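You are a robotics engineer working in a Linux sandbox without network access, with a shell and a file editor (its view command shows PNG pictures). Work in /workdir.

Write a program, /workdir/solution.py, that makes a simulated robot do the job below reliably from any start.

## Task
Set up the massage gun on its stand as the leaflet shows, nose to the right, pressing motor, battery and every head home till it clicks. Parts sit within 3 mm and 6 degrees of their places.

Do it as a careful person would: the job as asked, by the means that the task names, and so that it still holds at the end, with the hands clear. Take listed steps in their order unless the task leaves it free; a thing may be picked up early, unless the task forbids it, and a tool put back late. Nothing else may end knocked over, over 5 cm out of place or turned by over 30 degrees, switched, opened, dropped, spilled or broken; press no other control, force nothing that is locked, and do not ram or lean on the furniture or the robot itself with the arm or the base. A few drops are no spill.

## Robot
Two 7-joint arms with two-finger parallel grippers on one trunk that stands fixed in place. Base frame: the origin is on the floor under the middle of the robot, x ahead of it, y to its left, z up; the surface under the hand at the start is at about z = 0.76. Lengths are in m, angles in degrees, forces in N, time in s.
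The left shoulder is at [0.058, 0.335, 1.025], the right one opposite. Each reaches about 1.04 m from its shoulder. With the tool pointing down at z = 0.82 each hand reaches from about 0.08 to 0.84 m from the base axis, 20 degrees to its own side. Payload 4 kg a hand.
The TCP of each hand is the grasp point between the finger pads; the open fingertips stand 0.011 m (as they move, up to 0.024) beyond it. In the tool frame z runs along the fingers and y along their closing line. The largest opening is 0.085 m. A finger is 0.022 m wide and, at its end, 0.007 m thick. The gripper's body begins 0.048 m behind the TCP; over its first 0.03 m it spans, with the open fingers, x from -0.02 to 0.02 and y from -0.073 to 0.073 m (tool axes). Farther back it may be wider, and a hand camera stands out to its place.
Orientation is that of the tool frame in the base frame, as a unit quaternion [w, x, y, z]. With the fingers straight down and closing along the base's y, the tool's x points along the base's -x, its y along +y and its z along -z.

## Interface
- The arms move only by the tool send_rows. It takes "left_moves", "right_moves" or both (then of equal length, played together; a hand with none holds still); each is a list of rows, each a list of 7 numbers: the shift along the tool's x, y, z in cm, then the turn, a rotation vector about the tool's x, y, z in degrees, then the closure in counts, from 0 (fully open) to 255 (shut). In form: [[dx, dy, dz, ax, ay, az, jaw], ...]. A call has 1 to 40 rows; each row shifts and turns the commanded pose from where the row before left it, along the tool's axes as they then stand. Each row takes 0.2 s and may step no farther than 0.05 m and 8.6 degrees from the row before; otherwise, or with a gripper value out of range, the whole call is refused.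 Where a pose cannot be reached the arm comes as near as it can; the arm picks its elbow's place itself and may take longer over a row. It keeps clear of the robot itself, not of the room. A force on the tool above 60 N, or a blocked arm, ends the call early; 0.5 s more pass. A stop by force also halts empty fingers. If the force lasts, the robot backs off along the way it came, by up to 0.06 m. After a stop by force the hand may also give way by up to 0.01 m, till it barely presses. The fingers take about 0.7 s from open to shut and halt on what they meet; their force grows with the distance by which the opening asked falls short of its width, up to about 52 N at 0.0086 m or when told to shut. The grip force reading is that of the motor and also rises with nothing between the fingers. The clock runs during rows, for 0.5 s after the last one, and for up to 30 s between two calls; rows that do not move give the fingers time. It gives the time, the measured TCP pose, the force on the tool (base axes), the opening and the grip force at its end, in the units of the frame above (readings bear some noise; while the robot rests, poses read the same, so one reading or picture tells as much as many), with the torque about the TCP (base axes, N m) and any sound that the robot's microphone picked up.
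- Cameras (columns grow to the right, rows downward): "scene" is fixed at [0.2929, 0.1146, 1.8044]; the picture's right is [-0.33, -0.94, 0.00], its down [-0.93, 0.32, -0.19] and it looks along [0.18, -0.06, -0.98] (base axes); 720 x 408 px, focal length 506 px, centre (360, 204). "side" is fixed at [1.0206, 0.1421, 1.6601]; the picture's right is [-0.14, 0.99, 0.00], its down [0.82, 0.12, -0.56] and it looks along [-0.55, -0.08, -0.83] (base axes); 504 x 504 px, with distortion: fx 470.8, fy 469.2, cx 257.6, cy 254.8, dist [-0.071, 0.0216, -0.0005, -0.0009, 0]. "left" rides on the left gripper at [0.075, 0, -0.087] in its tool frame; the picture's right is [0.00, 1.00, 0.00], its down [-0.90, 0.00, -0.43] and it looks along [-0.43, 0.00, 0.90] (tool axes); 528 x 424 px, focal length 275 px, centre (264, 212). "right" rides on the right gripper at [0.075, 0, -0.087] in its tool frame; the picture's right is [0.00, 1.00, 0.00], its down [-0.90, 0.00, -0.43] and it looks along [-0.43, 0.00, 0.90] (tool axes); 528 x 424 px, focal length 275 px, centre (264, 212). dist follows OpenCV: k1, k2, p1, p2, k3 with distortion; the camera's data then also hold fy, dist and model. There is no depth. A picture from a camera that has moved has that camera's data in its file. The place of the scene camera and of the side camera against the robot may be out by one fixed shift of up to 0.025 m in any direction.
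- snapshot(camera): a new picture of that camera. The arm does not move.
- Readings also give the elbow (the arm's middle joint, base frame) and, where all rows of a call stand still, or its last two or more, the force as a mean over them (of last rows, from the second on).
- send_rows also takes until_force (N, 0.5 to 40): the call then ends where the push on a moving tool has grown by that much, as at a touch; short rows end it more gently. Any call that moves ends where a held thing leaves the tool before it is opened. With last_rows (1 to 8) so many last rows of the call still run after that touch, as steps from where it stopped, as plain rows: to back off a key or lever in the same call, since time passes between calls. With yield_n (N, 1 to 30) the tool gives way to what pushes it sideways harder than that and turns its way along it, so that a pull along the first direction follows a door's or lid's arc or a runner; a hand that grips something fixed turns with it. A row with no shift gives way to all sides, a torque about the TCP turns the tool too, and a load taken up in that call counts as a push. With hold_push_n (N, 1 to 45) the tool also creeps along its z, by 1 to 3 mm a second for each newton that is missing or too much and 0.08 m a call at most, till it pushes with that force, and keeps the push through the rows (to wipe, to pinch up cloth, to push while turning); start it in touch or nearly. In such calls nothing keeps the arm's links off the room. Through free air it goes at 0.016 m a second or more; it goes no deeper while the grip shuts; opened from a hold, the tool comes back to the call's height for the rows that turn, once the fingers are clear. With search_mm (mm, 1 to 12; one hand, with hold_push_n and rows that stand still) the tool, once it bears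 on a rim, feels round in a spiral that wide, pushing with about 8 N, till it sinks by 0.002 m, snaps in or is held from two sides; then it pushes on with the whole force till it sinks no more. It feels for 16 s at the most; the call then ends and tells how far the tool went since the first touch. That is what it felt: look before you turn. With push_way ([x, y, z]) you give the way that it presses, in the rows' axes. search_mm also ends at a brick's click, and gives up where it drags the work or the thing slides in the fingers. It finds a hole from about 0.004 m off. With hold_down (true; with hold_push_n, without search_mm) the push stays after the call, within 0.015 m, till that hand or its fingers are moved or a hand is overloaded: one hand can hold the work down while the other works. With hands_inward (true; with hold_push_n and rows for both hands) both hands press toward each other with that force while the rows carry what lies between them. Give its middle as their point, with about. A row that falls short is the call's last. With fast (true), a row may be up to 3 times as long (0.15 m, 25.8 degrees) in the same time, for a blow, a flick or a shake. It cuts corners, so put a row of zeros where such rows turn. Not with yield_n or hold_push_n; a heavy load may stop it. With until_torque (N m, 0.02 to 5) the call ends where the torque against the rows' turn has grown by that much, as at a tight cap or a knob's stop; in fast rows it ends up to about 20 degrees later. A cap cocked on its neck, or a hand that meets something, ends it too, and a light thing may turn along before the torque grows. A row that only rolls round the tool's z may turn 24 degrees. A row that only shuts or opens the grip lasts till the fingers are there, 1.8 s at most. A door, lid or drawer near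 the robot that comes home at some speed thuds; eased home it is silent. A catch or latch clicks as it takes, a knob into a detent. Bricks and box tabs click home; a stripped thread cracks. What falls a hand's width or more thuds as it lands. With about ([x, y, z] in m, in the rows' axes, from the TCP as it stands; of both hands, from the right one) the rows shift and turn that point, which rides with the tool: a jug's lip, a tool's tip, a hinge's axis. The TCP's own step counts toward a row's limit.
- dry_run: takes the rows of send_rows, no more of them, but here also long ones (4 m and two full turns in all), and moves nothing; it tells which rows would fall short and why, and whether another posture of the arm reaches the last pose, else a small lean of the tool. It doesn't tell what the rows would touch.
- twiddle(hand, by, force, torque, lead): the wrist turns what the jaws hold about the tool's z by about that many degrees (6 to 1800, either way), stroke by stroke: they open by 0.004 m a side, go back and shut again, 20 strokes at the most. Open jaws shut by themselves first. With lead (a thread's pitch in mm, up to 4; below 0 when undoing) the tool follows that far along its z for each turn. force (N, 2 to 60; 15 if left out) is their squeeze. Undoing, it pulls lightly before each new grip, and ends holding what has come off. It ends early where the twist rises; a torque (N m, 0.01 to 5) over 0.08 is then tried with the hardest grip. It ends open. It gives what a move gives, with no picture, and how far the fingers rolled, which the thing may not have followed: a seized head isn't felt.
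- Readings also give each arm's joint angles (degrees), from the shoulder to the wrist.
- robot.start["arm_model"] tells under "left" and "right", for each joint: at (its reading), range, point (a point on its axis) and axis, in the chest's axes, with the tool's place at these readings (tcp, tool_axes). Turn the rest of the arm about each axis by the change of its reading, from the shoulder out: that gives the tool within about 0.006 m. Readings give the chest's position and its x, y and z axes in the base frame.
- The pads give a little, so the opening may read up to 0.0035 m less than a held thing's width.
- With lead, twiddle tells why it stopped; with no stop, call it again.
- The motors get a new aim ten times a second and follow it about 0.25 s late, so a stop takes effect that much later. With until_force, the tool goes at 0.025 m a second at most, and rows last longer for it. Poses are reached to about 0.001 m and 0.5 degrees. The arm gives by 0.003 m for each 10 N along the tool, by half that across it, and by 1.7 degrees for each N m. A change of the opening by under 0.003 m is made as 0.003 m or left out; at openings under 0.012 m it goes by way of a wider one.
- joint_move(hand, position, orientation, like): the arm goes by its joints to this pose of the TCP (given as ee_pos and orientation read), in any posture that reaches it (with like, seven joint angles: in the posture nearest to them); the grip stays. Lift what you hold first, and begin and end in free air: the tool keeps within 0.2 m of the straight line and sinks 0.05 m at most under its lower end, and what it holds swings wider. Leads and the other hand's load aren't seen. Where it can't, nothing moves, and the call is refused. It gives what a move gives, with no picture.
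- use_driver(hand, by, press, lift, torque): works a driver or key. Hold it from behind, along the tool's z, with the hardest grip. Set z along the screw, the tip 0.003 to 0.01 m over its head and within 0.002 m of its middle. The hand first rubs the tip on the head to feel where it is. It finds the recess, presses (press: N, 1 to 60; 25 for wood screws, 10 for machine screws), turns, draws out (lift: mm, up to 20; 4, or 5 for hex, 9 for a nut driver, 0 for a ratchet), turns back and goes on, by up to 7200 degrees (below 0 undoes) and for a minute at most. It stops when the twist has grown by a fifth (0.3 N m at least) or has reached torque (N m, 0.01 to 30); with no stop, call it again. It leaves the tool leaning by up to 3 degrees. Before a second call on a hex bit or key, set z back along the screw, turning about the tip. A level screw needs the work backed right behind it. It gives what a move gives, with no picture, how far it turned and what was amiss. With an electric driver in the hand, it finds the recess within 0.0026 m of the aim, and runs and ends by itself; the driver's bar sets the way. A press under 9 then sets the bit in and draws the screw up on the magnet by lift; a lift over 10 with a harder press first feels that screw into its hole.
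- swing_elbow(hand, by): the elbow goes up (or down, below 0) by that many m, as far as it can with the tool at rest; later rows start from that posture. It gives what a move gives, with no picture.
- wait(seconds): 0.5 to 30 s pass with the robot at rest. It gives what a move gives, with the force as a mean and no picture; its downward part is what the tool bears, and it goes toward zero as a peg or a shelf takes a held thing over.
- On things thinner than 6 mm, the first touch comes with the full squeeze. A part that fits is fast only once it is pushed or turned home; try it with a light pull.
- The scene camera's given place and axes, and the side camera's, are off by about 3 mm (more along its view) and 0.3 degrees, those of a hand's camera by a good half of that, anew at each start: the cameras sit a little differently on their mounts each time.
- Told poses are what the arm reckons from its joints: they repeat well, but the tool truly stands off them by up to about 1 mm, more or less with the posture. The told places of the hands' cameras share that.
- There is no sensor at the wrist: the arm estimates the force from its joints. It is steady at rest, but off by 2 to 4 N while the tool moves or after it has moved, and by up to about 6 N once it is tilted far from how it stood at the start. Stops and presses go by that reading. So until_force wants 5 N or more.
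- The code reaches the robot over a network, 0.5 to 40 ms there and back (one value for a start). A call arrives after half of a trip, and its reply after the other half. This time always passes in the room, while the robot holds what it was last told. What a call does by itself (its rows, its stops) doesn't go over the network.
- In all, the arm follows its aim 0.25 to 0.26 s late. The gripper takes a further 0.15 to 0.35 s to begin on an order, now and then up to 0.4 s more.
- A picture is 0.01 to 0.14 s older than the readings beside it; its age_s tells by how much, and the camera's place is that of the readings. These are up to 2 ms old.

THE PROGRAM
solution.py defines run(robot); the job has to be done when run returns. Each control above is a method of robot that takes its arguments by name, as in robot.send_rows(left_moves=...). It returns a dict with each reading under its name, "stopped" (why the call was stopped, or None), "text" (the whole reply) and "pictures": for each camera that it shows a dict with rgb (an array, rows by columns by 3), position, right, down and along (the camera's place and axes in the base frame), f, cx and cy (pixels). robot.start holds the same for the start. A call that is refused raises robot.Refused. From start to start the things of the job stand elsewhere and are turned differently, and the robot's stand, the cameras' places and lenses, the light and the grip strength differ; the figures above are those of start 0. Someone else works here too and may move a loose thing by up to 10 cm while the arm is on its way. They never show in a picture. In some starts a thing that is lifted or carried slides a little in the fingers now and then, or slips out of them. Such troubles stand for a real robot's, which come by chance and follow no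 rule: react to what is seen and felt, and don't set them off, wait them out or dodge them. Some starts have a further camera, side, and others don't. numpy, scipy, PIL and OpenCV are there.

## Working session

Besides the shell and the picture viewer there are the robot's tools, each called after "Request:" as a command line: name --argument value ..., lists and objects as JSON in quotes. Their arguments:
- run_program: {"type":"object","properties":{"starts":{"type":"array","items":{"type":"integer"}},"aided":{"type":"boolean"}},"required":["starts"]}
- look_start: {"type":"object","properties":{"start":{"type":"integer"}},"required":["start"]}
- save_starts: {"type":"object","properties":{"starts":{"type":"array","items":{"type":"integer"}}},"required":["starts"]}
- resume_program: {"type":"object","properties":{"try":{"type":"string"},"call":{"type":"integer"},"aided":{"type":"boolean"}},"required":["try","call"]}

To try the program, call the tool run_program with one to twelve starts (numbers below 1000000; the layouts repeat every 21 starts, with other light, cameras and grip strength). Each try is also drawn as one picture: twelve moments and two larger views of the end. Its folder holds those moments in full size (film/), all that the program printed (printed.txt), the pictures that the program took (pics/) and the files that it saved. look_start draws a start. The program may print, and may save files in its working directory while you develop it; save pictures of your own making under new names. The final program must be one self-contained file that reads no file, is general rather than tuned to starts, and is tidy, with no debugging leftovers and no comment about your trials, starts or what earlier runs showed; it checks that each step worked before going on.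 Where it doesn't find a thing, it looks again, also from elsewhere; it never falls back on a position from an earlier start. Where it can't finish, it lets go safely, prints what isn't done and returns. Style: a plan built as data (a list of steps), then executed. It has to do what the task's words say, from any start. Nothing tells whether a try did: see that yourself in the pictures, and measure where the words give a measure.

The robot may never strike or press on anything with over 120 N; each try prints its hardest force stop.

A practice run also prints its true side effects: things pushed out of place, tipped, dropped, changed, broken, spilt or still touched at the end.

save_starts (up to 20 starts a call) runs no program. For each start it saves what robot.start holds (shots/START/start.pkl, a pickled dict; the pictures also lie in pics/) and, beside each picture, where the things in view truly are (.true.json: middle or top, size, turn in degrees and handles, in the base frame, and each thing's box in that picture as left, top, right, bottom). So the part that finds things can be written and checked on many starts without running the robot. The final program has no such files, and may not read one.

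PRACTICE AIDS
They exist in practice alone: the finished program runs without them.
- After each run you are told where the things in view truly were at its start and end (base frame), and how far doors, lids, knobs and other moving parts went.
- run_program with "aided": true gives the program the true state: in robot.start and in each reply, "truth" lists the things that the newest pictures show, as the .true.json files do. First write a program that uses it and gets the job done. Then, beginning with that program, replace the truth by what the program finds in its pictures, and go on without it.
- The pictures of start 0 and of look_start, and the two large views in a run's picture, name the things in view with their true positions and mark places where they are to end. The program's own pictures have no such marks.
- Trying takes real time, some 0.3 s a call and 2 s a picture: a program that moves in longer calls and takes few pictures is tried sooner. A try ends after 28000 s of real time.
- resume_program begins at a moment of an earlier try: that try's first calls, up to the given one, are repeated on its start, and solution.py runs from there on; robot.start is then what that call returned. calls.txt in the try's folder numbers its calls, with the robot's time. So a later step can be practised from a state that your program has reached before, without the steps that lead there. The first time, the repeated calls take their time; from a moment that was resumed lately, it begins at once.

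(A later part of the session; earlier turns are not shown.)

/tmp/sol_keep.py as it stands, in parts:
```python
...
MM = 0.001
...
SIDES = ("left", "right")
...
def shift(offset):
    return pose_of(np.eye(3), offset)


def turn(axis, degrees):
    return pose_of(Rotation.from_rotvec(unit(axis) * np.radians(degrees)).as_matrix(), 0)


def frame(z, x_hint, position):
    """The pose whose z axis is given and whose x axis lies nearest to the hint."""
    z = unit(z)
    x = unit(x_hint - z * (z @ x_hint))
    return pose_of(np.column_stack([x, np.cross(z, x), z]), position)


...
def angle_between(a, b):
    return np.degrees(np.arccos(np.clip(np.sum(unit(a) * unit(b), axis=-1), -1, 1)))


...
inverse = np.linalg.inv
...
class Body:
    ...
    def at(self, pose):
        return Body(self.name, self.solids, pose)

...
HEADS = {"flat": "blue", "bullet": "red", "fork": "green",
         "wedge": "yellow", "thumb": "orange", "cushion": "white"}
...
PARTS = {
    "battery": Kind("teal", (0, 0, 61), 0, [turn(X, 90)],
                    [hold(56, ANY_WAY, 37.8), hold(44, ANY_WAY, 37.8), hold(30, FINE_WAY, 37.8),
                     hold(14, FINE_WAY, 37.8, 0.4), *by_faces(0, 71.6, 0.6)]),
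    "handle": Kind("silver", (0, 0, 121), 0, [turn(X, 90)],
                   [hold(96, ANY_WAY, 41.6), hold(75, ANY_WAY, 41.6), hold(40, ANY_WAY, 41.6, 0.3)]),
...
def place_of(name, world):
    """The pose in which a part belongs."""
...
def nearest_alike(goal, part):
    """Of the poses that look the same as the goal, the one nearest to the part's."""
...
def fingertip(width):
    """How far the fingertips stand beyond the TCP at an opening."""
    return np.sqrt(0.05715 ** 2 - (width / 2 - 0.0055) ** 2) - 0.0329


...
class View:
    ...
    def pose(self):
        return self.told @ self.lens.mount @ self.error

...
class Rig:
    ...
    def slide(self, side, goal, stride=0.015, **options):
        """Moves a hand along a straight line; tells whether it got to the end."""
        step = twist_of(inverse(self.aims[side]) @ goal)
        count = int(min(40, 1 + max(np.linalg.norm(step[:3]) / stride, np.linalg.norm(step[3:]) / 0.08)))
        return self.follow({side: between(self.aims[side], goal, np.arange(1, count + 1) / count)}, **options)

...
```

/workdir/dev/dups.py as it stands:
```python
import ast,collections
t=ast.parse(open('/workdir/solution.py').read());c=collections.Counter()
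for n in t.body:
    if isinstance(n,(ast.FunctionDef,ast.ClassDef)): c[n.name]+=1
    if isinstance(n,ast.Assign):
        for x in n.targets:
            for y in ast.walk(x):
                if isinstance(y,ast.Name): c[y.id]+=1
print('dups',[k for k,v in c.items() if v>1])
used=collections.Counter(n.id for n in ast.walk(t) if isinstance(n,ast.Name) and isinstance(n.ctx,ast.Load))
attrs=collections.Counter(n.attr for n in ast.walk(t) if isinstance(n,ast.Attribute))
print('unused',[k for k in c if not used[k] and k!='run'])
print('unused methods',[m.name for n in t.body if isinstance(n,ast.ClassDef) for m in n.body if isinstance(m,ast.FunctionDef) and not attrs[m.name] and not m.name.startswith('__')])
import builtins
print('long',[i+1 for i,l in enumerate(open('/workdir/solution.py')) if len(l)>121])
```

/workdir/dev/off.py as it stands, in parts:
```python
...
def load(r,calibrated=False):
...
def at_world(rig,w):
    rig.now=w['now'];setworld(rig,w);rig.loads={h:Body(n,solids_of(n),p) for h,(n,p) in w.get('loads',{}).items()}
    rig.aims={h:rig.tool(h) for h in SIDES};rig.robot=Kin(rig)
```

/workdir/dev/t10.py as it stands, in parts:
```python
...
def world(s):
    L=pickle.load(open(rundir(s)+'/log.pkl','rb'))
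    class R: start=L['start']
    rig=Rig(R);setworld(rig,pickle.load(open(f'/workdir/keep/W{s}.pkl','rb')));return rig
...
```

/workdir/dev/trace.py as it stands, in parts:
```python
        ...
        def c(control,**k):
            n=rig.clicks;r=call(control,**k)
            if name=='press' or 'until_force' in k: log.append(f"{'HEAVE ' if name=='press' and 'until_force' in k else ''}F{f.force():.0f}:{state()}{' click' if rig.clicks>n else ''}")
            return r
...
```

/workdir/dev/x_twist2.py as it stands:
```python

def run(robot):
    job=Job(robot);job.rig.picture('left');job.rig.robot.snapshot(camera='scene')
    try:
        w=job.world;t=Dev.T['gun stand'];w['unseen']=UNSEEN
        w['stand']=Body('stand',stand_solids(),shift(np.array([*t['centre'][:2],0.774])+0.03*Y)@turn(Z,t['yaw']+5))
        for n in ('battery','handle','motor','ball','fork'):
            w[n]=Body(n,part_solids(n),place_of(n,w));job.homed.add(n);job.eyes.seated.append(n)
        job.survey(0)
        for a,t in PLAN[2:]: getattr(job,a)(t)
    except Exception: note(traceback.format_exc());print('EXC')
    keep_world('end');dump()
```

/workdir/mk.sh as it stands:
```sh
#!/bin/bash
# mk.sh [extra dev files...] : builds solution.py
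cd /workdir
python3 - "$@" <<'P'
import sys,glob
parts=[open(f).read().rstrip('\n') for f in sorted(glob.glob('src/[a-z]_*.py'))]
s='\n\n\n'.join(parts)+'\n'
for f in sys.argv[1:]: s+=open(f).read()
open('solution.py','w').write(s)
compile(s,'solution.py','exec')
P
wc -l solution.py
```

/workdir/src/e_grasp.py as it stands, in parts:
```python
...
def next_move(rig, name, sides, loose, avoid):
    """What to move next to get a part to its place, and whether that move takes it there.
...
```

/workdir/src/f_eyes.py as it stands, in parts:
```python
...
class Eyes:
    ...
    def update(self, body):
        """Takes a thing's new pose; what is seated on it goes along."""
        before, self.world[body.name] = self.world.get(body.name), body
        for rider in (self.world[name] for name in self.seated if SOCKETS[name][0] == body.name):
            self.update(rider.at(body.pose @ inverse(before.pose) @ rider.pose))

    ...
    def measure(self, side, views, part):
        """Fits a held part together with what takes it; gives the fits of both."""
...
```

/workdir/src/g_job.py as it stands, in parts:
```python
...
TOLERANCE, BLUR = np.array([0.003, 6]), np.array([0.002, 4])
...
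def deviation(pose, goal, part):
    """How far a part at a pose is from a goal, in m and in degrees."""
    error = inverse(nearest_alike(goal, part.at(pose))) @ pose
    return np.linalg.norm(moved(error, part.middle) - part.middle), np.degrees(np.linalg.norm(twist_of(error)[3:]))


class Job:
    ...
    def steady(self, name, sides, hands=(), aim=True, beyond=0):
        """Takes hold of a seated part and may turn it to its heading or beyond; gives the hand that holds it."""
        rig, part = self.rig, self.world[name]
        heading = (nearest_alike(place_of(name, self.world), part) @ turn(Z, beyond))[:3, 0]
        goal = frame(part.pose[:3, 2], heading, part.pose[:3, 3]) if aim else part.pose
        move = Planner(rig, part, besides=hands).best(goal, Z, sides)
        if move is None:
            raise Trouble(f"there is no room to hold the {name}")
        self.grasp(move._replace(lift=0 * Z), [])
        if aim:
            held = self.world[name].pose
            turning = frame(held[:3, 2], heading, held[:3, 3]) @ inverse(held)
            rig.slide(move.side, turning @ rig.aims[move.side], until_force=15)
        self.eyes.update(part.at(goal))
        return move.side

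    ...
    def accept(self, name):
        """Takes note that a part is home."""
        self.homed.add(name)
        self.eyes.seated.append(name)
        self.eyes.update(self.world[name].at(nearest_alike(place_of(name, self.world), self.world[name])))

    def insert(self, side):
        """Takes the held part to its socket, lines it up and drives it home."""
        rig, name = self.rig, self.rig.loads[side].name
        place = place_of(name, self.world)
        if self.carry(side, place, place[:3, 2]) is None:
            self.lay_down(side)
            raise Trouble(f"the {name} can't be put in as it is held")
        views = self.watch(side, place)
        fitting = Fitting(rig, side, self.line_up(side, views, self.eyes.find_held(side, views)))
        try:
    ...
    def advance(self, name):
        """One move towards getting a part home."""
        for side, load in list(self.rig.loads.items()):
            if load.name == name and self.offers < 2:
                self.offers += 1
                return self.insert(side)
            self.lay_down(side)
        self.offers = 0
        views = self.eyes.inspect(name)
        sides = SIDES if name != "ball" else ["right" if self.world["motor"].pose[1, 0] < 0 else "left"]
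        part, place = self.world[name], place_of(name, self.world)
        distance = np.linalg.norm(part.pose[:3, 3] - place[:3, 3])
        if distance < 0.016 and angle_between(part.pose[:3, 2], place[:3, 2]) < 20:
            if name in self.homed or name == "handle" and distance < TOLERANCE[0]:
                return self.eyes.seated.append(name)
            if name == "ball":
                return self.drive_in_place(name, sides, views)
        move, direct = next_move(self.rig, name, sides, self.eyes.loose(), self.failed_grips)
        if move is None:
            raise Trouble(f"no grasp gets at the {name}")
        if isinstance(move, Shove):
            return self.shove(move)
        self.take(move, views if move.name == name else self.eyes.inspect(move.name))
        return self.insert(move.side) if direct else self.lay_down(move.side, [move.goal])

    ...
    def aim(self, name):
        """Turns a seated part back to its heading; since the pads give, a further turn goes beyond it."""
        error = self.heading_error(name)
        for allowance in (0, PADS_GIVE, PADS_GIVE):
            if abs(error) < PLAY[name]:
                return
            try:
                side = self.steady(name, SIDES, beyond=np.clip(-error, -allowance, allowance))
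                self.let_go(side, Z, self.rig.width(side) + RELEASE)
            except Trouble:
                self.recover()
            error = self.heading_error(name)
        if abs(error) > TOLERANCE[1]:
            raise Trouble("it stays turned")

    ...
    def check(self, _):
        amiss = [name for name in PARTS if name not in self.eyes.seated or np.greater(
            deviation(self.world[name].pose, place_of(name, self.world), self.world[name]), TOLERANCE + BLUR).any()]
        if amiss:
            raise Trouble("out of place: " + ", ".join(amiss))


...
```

```bash
cd /workdir; export OMP_NUM_THREADS=1; python3 - <<'E'
p='src/g_job.py';s=open(p).read()
def rep(a,b):
    global s
    assert s.count(a)==1,(s.count(a),a);s=s.replace(a,b)
rep('''        self.homed.add(name)
        self.eyes.seated.append(name)
        self.eyes.update(self.world[name].at(nearest_alike(place_of(name, self.world), self.world[name])))
''','''        self.homed.add(name)
        self.eyes.seated.append(name)
        self.square_up([name])

    def is_placed(self, name):
        return name in self.eyes.seated and np.less(
            deviation(self.world[name].pose, place_of(name, self.world), self.world[name]), TOLERANCE + BLUR).all()

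    def square_up(self, names):
        """Takes parts to be right in their places: a socket holds them more exactly than the cameras measure."""
        for part in [self.world[name] for name in names]:
            self.eyes.update(part.at(nearest_alike(place_of(part.name, self.world), part)))
''')
rep('''        """One move towards getting a part home."""
''','''        """One move towards getting a part home."""
        self.square_up(filter(self.is_placed, HEADS))
''')
rep('''            try:
                side = self.steady(name, SIDES, beyond''','''            self.square_up(filter(self.is_placed, HEADS.keys() - {name}))
            try:
                side = self.steady(name, SIDES, beyond''')
rep('''        amiss = [name for name in PARTS if name not in self.eyes.seated or np.greater(
            deviation(self.world[name].pose, place_of(name, self.world), self.world[name]), TOLERANCE + BLUR).any()]
''','''        amiss = [name for name in PARTS if not self.is_placed(name)]
''')
open(p,'w').write(s)
E
cat > dev/t62.py <<'E'
exec(open('/workdir/dev/off.py').read())
rig,V,L=load('036_start73474',True)
w=[w for w in L['worlds'] if 'no grasp' in w['tag']][0]
def show(m):
    if m is None: return None
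    g=m.grip;c=g[:3,3]+g[:3,2]*fingertip(m.width)
    return f"{m.side[0]}{m.cost:.1f} p{angle_between(-g[:3,2],Z):.0f} z{c[2]*1000:.0f} w{m.width*1000:.0f}+{(m.opening-m.width)*1000:.0f}"
at_world(rig,w)
for n in ('fork','motor','handle','ball'):
    P=inverse(place_of(n,rig.world))@rig.world[n].pose;print(n,P[:3,3]*1000,P[:3,2])
for dx in (0,0.3,0.6,1,1.5,2):
    at_world(rig,w)
    rig.world['fork']=rig.world['fork'].at(place_of('fork',rig.world)@shift(dx*MM*X))
    m,d=next_move(rig,'wedge',SIDES,['thumb','cushion','bullet','flat'],[])
    print(dx,show(m),d)
E
python3 dev/t62.py
```

```text
fork [-0.44 -0.31  0.79] [0.05 0.03 1.  ]
motor [ 1.74 -0.34 -0.72] [0.   0.02 1.  ]
handle [-1.3  -0.66  0.15] [-0.  0.  1.]
ball [0.4  0.72 0.06] [-0.01 -0.02  1.  ]
0 l2.3 p45 z52 w34+20 True
0.3 l2.6 p45 z55 w34+20 True
0.6 l2.6 p45 z55 w34+20 True
1 l2.8 p45 z55 w34+20 True
1.5 None False
2 None False
```

```bash
cd /workdir; export OMP_NUM_THREADS=1; python3 - <<'E'
p='src/g_job.py';s=open(p).read()
def rep(a,b):
    global s
    assert s.count(a)==1,(s.count(a),a);s=s.replace(a,b)
rep('''        heading = (nearest_alike(place_of(name, self.world), part) @ turn(Z, beyond))[:3, 0]
        goal = frame(part.pose[:3, 2], heading, part.pose[:3, 3]) if aim else part.pose
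''','''        place = nearest_alike(place_of(name, self.world), part) @ turn(Z, beyond)

        def aimed(pose):
            """A head is set upright too; the motor leans as its handle does."""
            return frame((place if name in HEADS else pose)[:3, 2], place[:3, 0], pose[:3, 3])

        goal = aimed(part.pose) if aim else part.pose
''')
rep('''            turning = frame(held[:3, 2], heading, held[:3, 3]) @ inverse(held)
            rig.slide(move.side, turning @ rig.aims[move.side], until_force=15)
''','''            rig.slide(move.side, aimed(held) @ inverse(held) @ rig.aims[move.side], until_force=15)
''')
open(p,'w').write(s)
E
./mk.sh dev/wrap.py dev/trace.py dev/x_twist2.py
```

```text
2546 solution.py
```

Request:
resume_program --try "032_start73474" --call 386 --aided true

```text
start 73474: the program ran to its end; ended at 1442 s after 608 calls; force stops 0; side effects: none; picture: runs/037_start73474/film.png
truly, at the start (base frame, m): gun stand middle [0.617, -0.02, 0.79], turned -90.0 degrees; gun handle middle [0.56, -0.24, 0.836], turned 95.0 degrees; gun motor middle [0.564, 0.239, 0.819], turned -90.0 degrees; spare battery middle [0.841, -0.365, 0.779], turned 156.0 degrees; flat head middle [0.642, -0.23, 0.808], turned 0.0 degrees; bullet head middle [0.642, -0.31, 0.817], turned 0.0 degrees; fork head middle [0.519, -0.334, 0.777], turned -174.0 degrees; wedge head middle [0.642, 0.27, 0.814], turned 0.0 degrees; thumb head middle [0.717, 0.19, 0.814], turned 0.0 degrees; cushion head middle [0.642, 0.19, 0.812], turned 0.0 degrees; ball head middle [0.717, 0.27, 0.818], turned 0.0 degrees; grey latch tongue middle [0.773, -0.174, 0.904], turned to 0.0 degrees (shut 0.0, open 20.0); A-marked box front latch middle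 [0.783, -0.174, 0.911], turned to 165.0 degrees (shut 0.0, open 165.0); drying board middle [0.642, -0.02, 0.779], turned -90.0 degrees
truly, at the end (base frame, m): gun stand middle [0.618, -0.02, 0.79], turned -90.0 degrees; gun handle middle [0.654, 0.02, 0.842], turned 157.0 degrees; gun motor middle [0.654, 0.017, 0.925], turned -89.0 degrees; spare battery middle [0.654, -0.125, 0.816], turned 80.0 degrees; flat head middle [0.584, 0.105, 0.816], turned 29.0 degrees; bullet head middle [0.584, 0.055, 0.825], turned 66.0 degrees; fork head middle [0.584, 0.005, 0.825], turned 89.0 degrees; wedge head middle [0.584, -0.045, 0.822], turned -89.0 degrees; thumb head middle [0.584, -0.095, 0.823], turned 89.0 degrees; cushion head middle [0.584, -0.145, 0.82], turned -30.0 degrees; ball head middle [0.656, -0.08, 0.932], turned 180.0 degrees; red gym shorts middle [0.652, 0.466, 0.79], its own corners (two of the hem, then the upper outer ends) [[0.608, 0.353, 0.785], [0.581, 0.468, 0.761], [0.728, 0.502, 0.762], [0.628, 0.332, 0.767]], the middle of its top edge [0.775, 0.431, 0.776], 19% lying open
truly, parts that move: grey latch tongue turns from 0 (shut) to 20 (open) degrees: 0 at the start, 0 to 0 on the way, 0 at the end; A-marked box front latch turns from 0 (shut) to 165 (open) degrees: 165 at the start, 165 to 165 on the way, 165 at the end; kitchen scale tare button slides from 0 (shut) to 2 (open) mm: -0 at the start, -0 to -0 on the way, -0 at the end
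```

```bash
cd /workdir; grep -v "locate\|measure" runs/037_start73474/notes.txt | cut -c1-200; cat runs/037_start73474/printed.txt
```

```text
[39 655s] verify battery:0.6mm 0.2deg handle:1.8mm 0.1deg motor:3.3mm 1.6deg ball:0.4mm 1.6deg fork:2.0mm 12.5deg
[63 703s] install DONE battery
[63 703s] install DONE handle
[63 703s] install DONE motor
[63 703s] install DONE ball
[77 720s] verify motor:2.3mm 1.6deg
[77 720s] heading_error motor 1.1 true 1 tilt 0
[77 720s] install DONE fork
[90 736s] verify fork:2.0mm 16.3deg
[90 736s] heading_error fork 16.0 true 196 tilt 4
[105 761s] grasp fork w36.9/36 err[0.2 -0.5 1.7] t1/3
[106 762s] steady right
[124 786s] verify fork:1.7mm 3.9deg
[124 786s] heading_error fork 3.4 true 183 tilt 3
[136 805s] grasp fork w36.9/36 err[1.0 -1.0 1.8] t1/3
[137 806s] steady right
[157 833s] verify fork:1.3mm 1.6deg
[157 833s] heading_error fork -0.6 true 179 tilt 2
[166 843s] next_move wedge direct l2.4 p45 z52 w34+20
[178 861s] grasp wedge w34.1/34 err[0.1 -0.3 0.7] t1/0
[200 891s] enter wedge F6:12.8/[-0.2 -0.8]/0.7 True
[211 900s] press wedge F6:12.9/[-0.3 -0.9]/0.7 | F9:12.9/[-0.4 -0.8]/0.8 | F12:12.1/[-0.6 -0.8]/0.9 | F10:6.9/[-0.1 -1.0]/0.4 | F14:6.8/[-0.4 -0.8]/0.6 | F18:6.4/[-0.4 -0.8]/0.7 | F21:6.2/[-0.6 -0.8]/
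[214 907s] install DONE wedge
[229 925s] verify wedge:0.6mm 0.8deg
[229 925s] heading_error wedge 0.6 true 1 tilt 1
[243 945s] next_move thumb direct r1.4 p45 z44 w21+20
[260 974s] grasp thumb w20.8/21 err[-0.9 0.4 1.9] t0/0
[285 1011s] enter thumb F3:5.7/[0.2 0.3]/0.1 True
[290 1015s] press thumb F7:5.7/[0.2 0.2]/0.3 | F12:5.4/[0.2 0.2]/0.3 | F15:4.5/[0.1 0.1]/0.4 | F14:1.2/[-0.2 0.1]/0.4 click | F4:1.2/[-0.2 0.2]/0.2 True
[293 1021s] install DONE thumb
[316 1053s] verify thumb:1.9mm 4.7deg
[316 1053s] heading_error thumb -4.6 true 176 tilt 1
[332 1079s] grasp thumb w20.8/21 err[0.5 -2.8 1.5] t0/1
[333 1080s] steady right
[354 1110s] verify thumb:0.9mm 0.9deg
[354 1110s] heading_error thumb -0.8 true 179 tilt 1
[366 1126s] next_move cushion direct l0.6 p30 z35 w36+20
[377 1142s] grasp cushion w35.7/36 err[-0.6 -1.0 1.6] t0/0
[406 1185s] enter cushion F3:12.2/[0.4 0.5]/0.1 True
[417 1195s] press cushion F7:12.3/[0.3 0.2]/0.1 | F9:12.2/[0.3 0.3]/0.3 | F12:11.5/[-0.1 0.2]/0.3 | F10:6.6/[0.1 0.7]/0.3 | F14:6.5/[-0.0 0.7]/0.4 | F17:5.8/[-0.2 0.2]/0.4 | F20:5.8/[-0.2 0.2]/0.5 | F
[420 1202s] install DONE cushion
[428 1213s] next_move bullet direct r0.7 p15 z37 w22+20
[441 1233s] grasp bullet w22.0/22 err[-1.1 -0.2 1.2] t0/0
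[464 1265s] enter bullet F3:10.0/[-0.1 -0.0]/0.3 True
[474 1273s] press bullet F2:10.0/[-0.1 0.2]/0.4 | F6:9.3/[0.0 0.5]/0.4 | F7:6.7/[0.0 0.2]/0.4 | F11:6.3/[0.0 0.2]/0.5 | F13:5.7/[0.0 0.3]/0.5 | F18:5.4/[0.0 0.5]/0.5 | F21:5.0/[0.1 0.4]/0.5 | F25:4.3/
[477 1279s] install DONE bullet
[487 1291s] next_move flat direct r0.4 p0 z34 w38+20
[495 1302s] grasp flat w37.5/38 err[-0.8 -0.5 1.2] t0/0
[518 1335s] enter flat F2:6.2/[0.3 -0.1]/0.2 True
[525 1340s] press flat F6:6.2/[0.3 -0.1]/0.2 | F10:6.1/[0.3 -0.1]/0.2 | F13:5.8/[0.3 -0.1]/0.2 | F16:5.1/[0.4 0.1]/0.2 | F20:4.4/[0.5 -0.0]/0.2 | F18:0.4/[0.4 -0.2]/0.2 click | F2:0.4/[0.4 -0.2]/0.2 T
[528 1347s] install DONE flat
[544 1366s] verify battery:1.3mm 1.0deg handle:0.4mm 0.4deg motor:1.7mm 1.7deg ball:0.9mm 1.4deg fork:0.9mm 1.1deg wedge:1.2mm 1.3deg thumb:1.3mm 3.3deg cushion:1.3mm 0.4deg bullet:0.1mm 0.2deg flat:0
[557 1380s] verify motor:0.9mm 1.5deg
[557 1380s] heading_error motor 1.1 true 1 tilt 0
[571 1394s] verify fork:0.7mm 0.9deg
[571 1394s] heading_error fork -0.9 true 179 tilt 0
[591 1418s] verify wedge:1.0mm 1.2deg
[591 1418s] heading_error wedge 0.9 true 1 tilt 0
[605 1437s] verify thumb:1.2mm 1.9deg
[605 1437s] heading_error thumb -1.9 true 179 tilt 0
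```

```bash
cd /workdir; export OMP_NUM_THREADS=1; ./mk.sh; python3 dev/dups.py; cp solution.py keep/clean_038.py; python3 - <<'E'
import random
r=random.SystemRandom()
print([21*r.randrange(1000,47000)+l for l in (1,3,7,9,14,15,17,19,20,16,r.randrange(21),r.randrange(21))])
E
```

```text
2402 solution.py
dups []
unused []
unused methods ['face', 'review', 'aim', 'withdraw', 'check']
long []
[522187, 644871, 971677, 80523, 694064, 205080, 506243, 677059, 922277, 89560, 847850, 723963]
```

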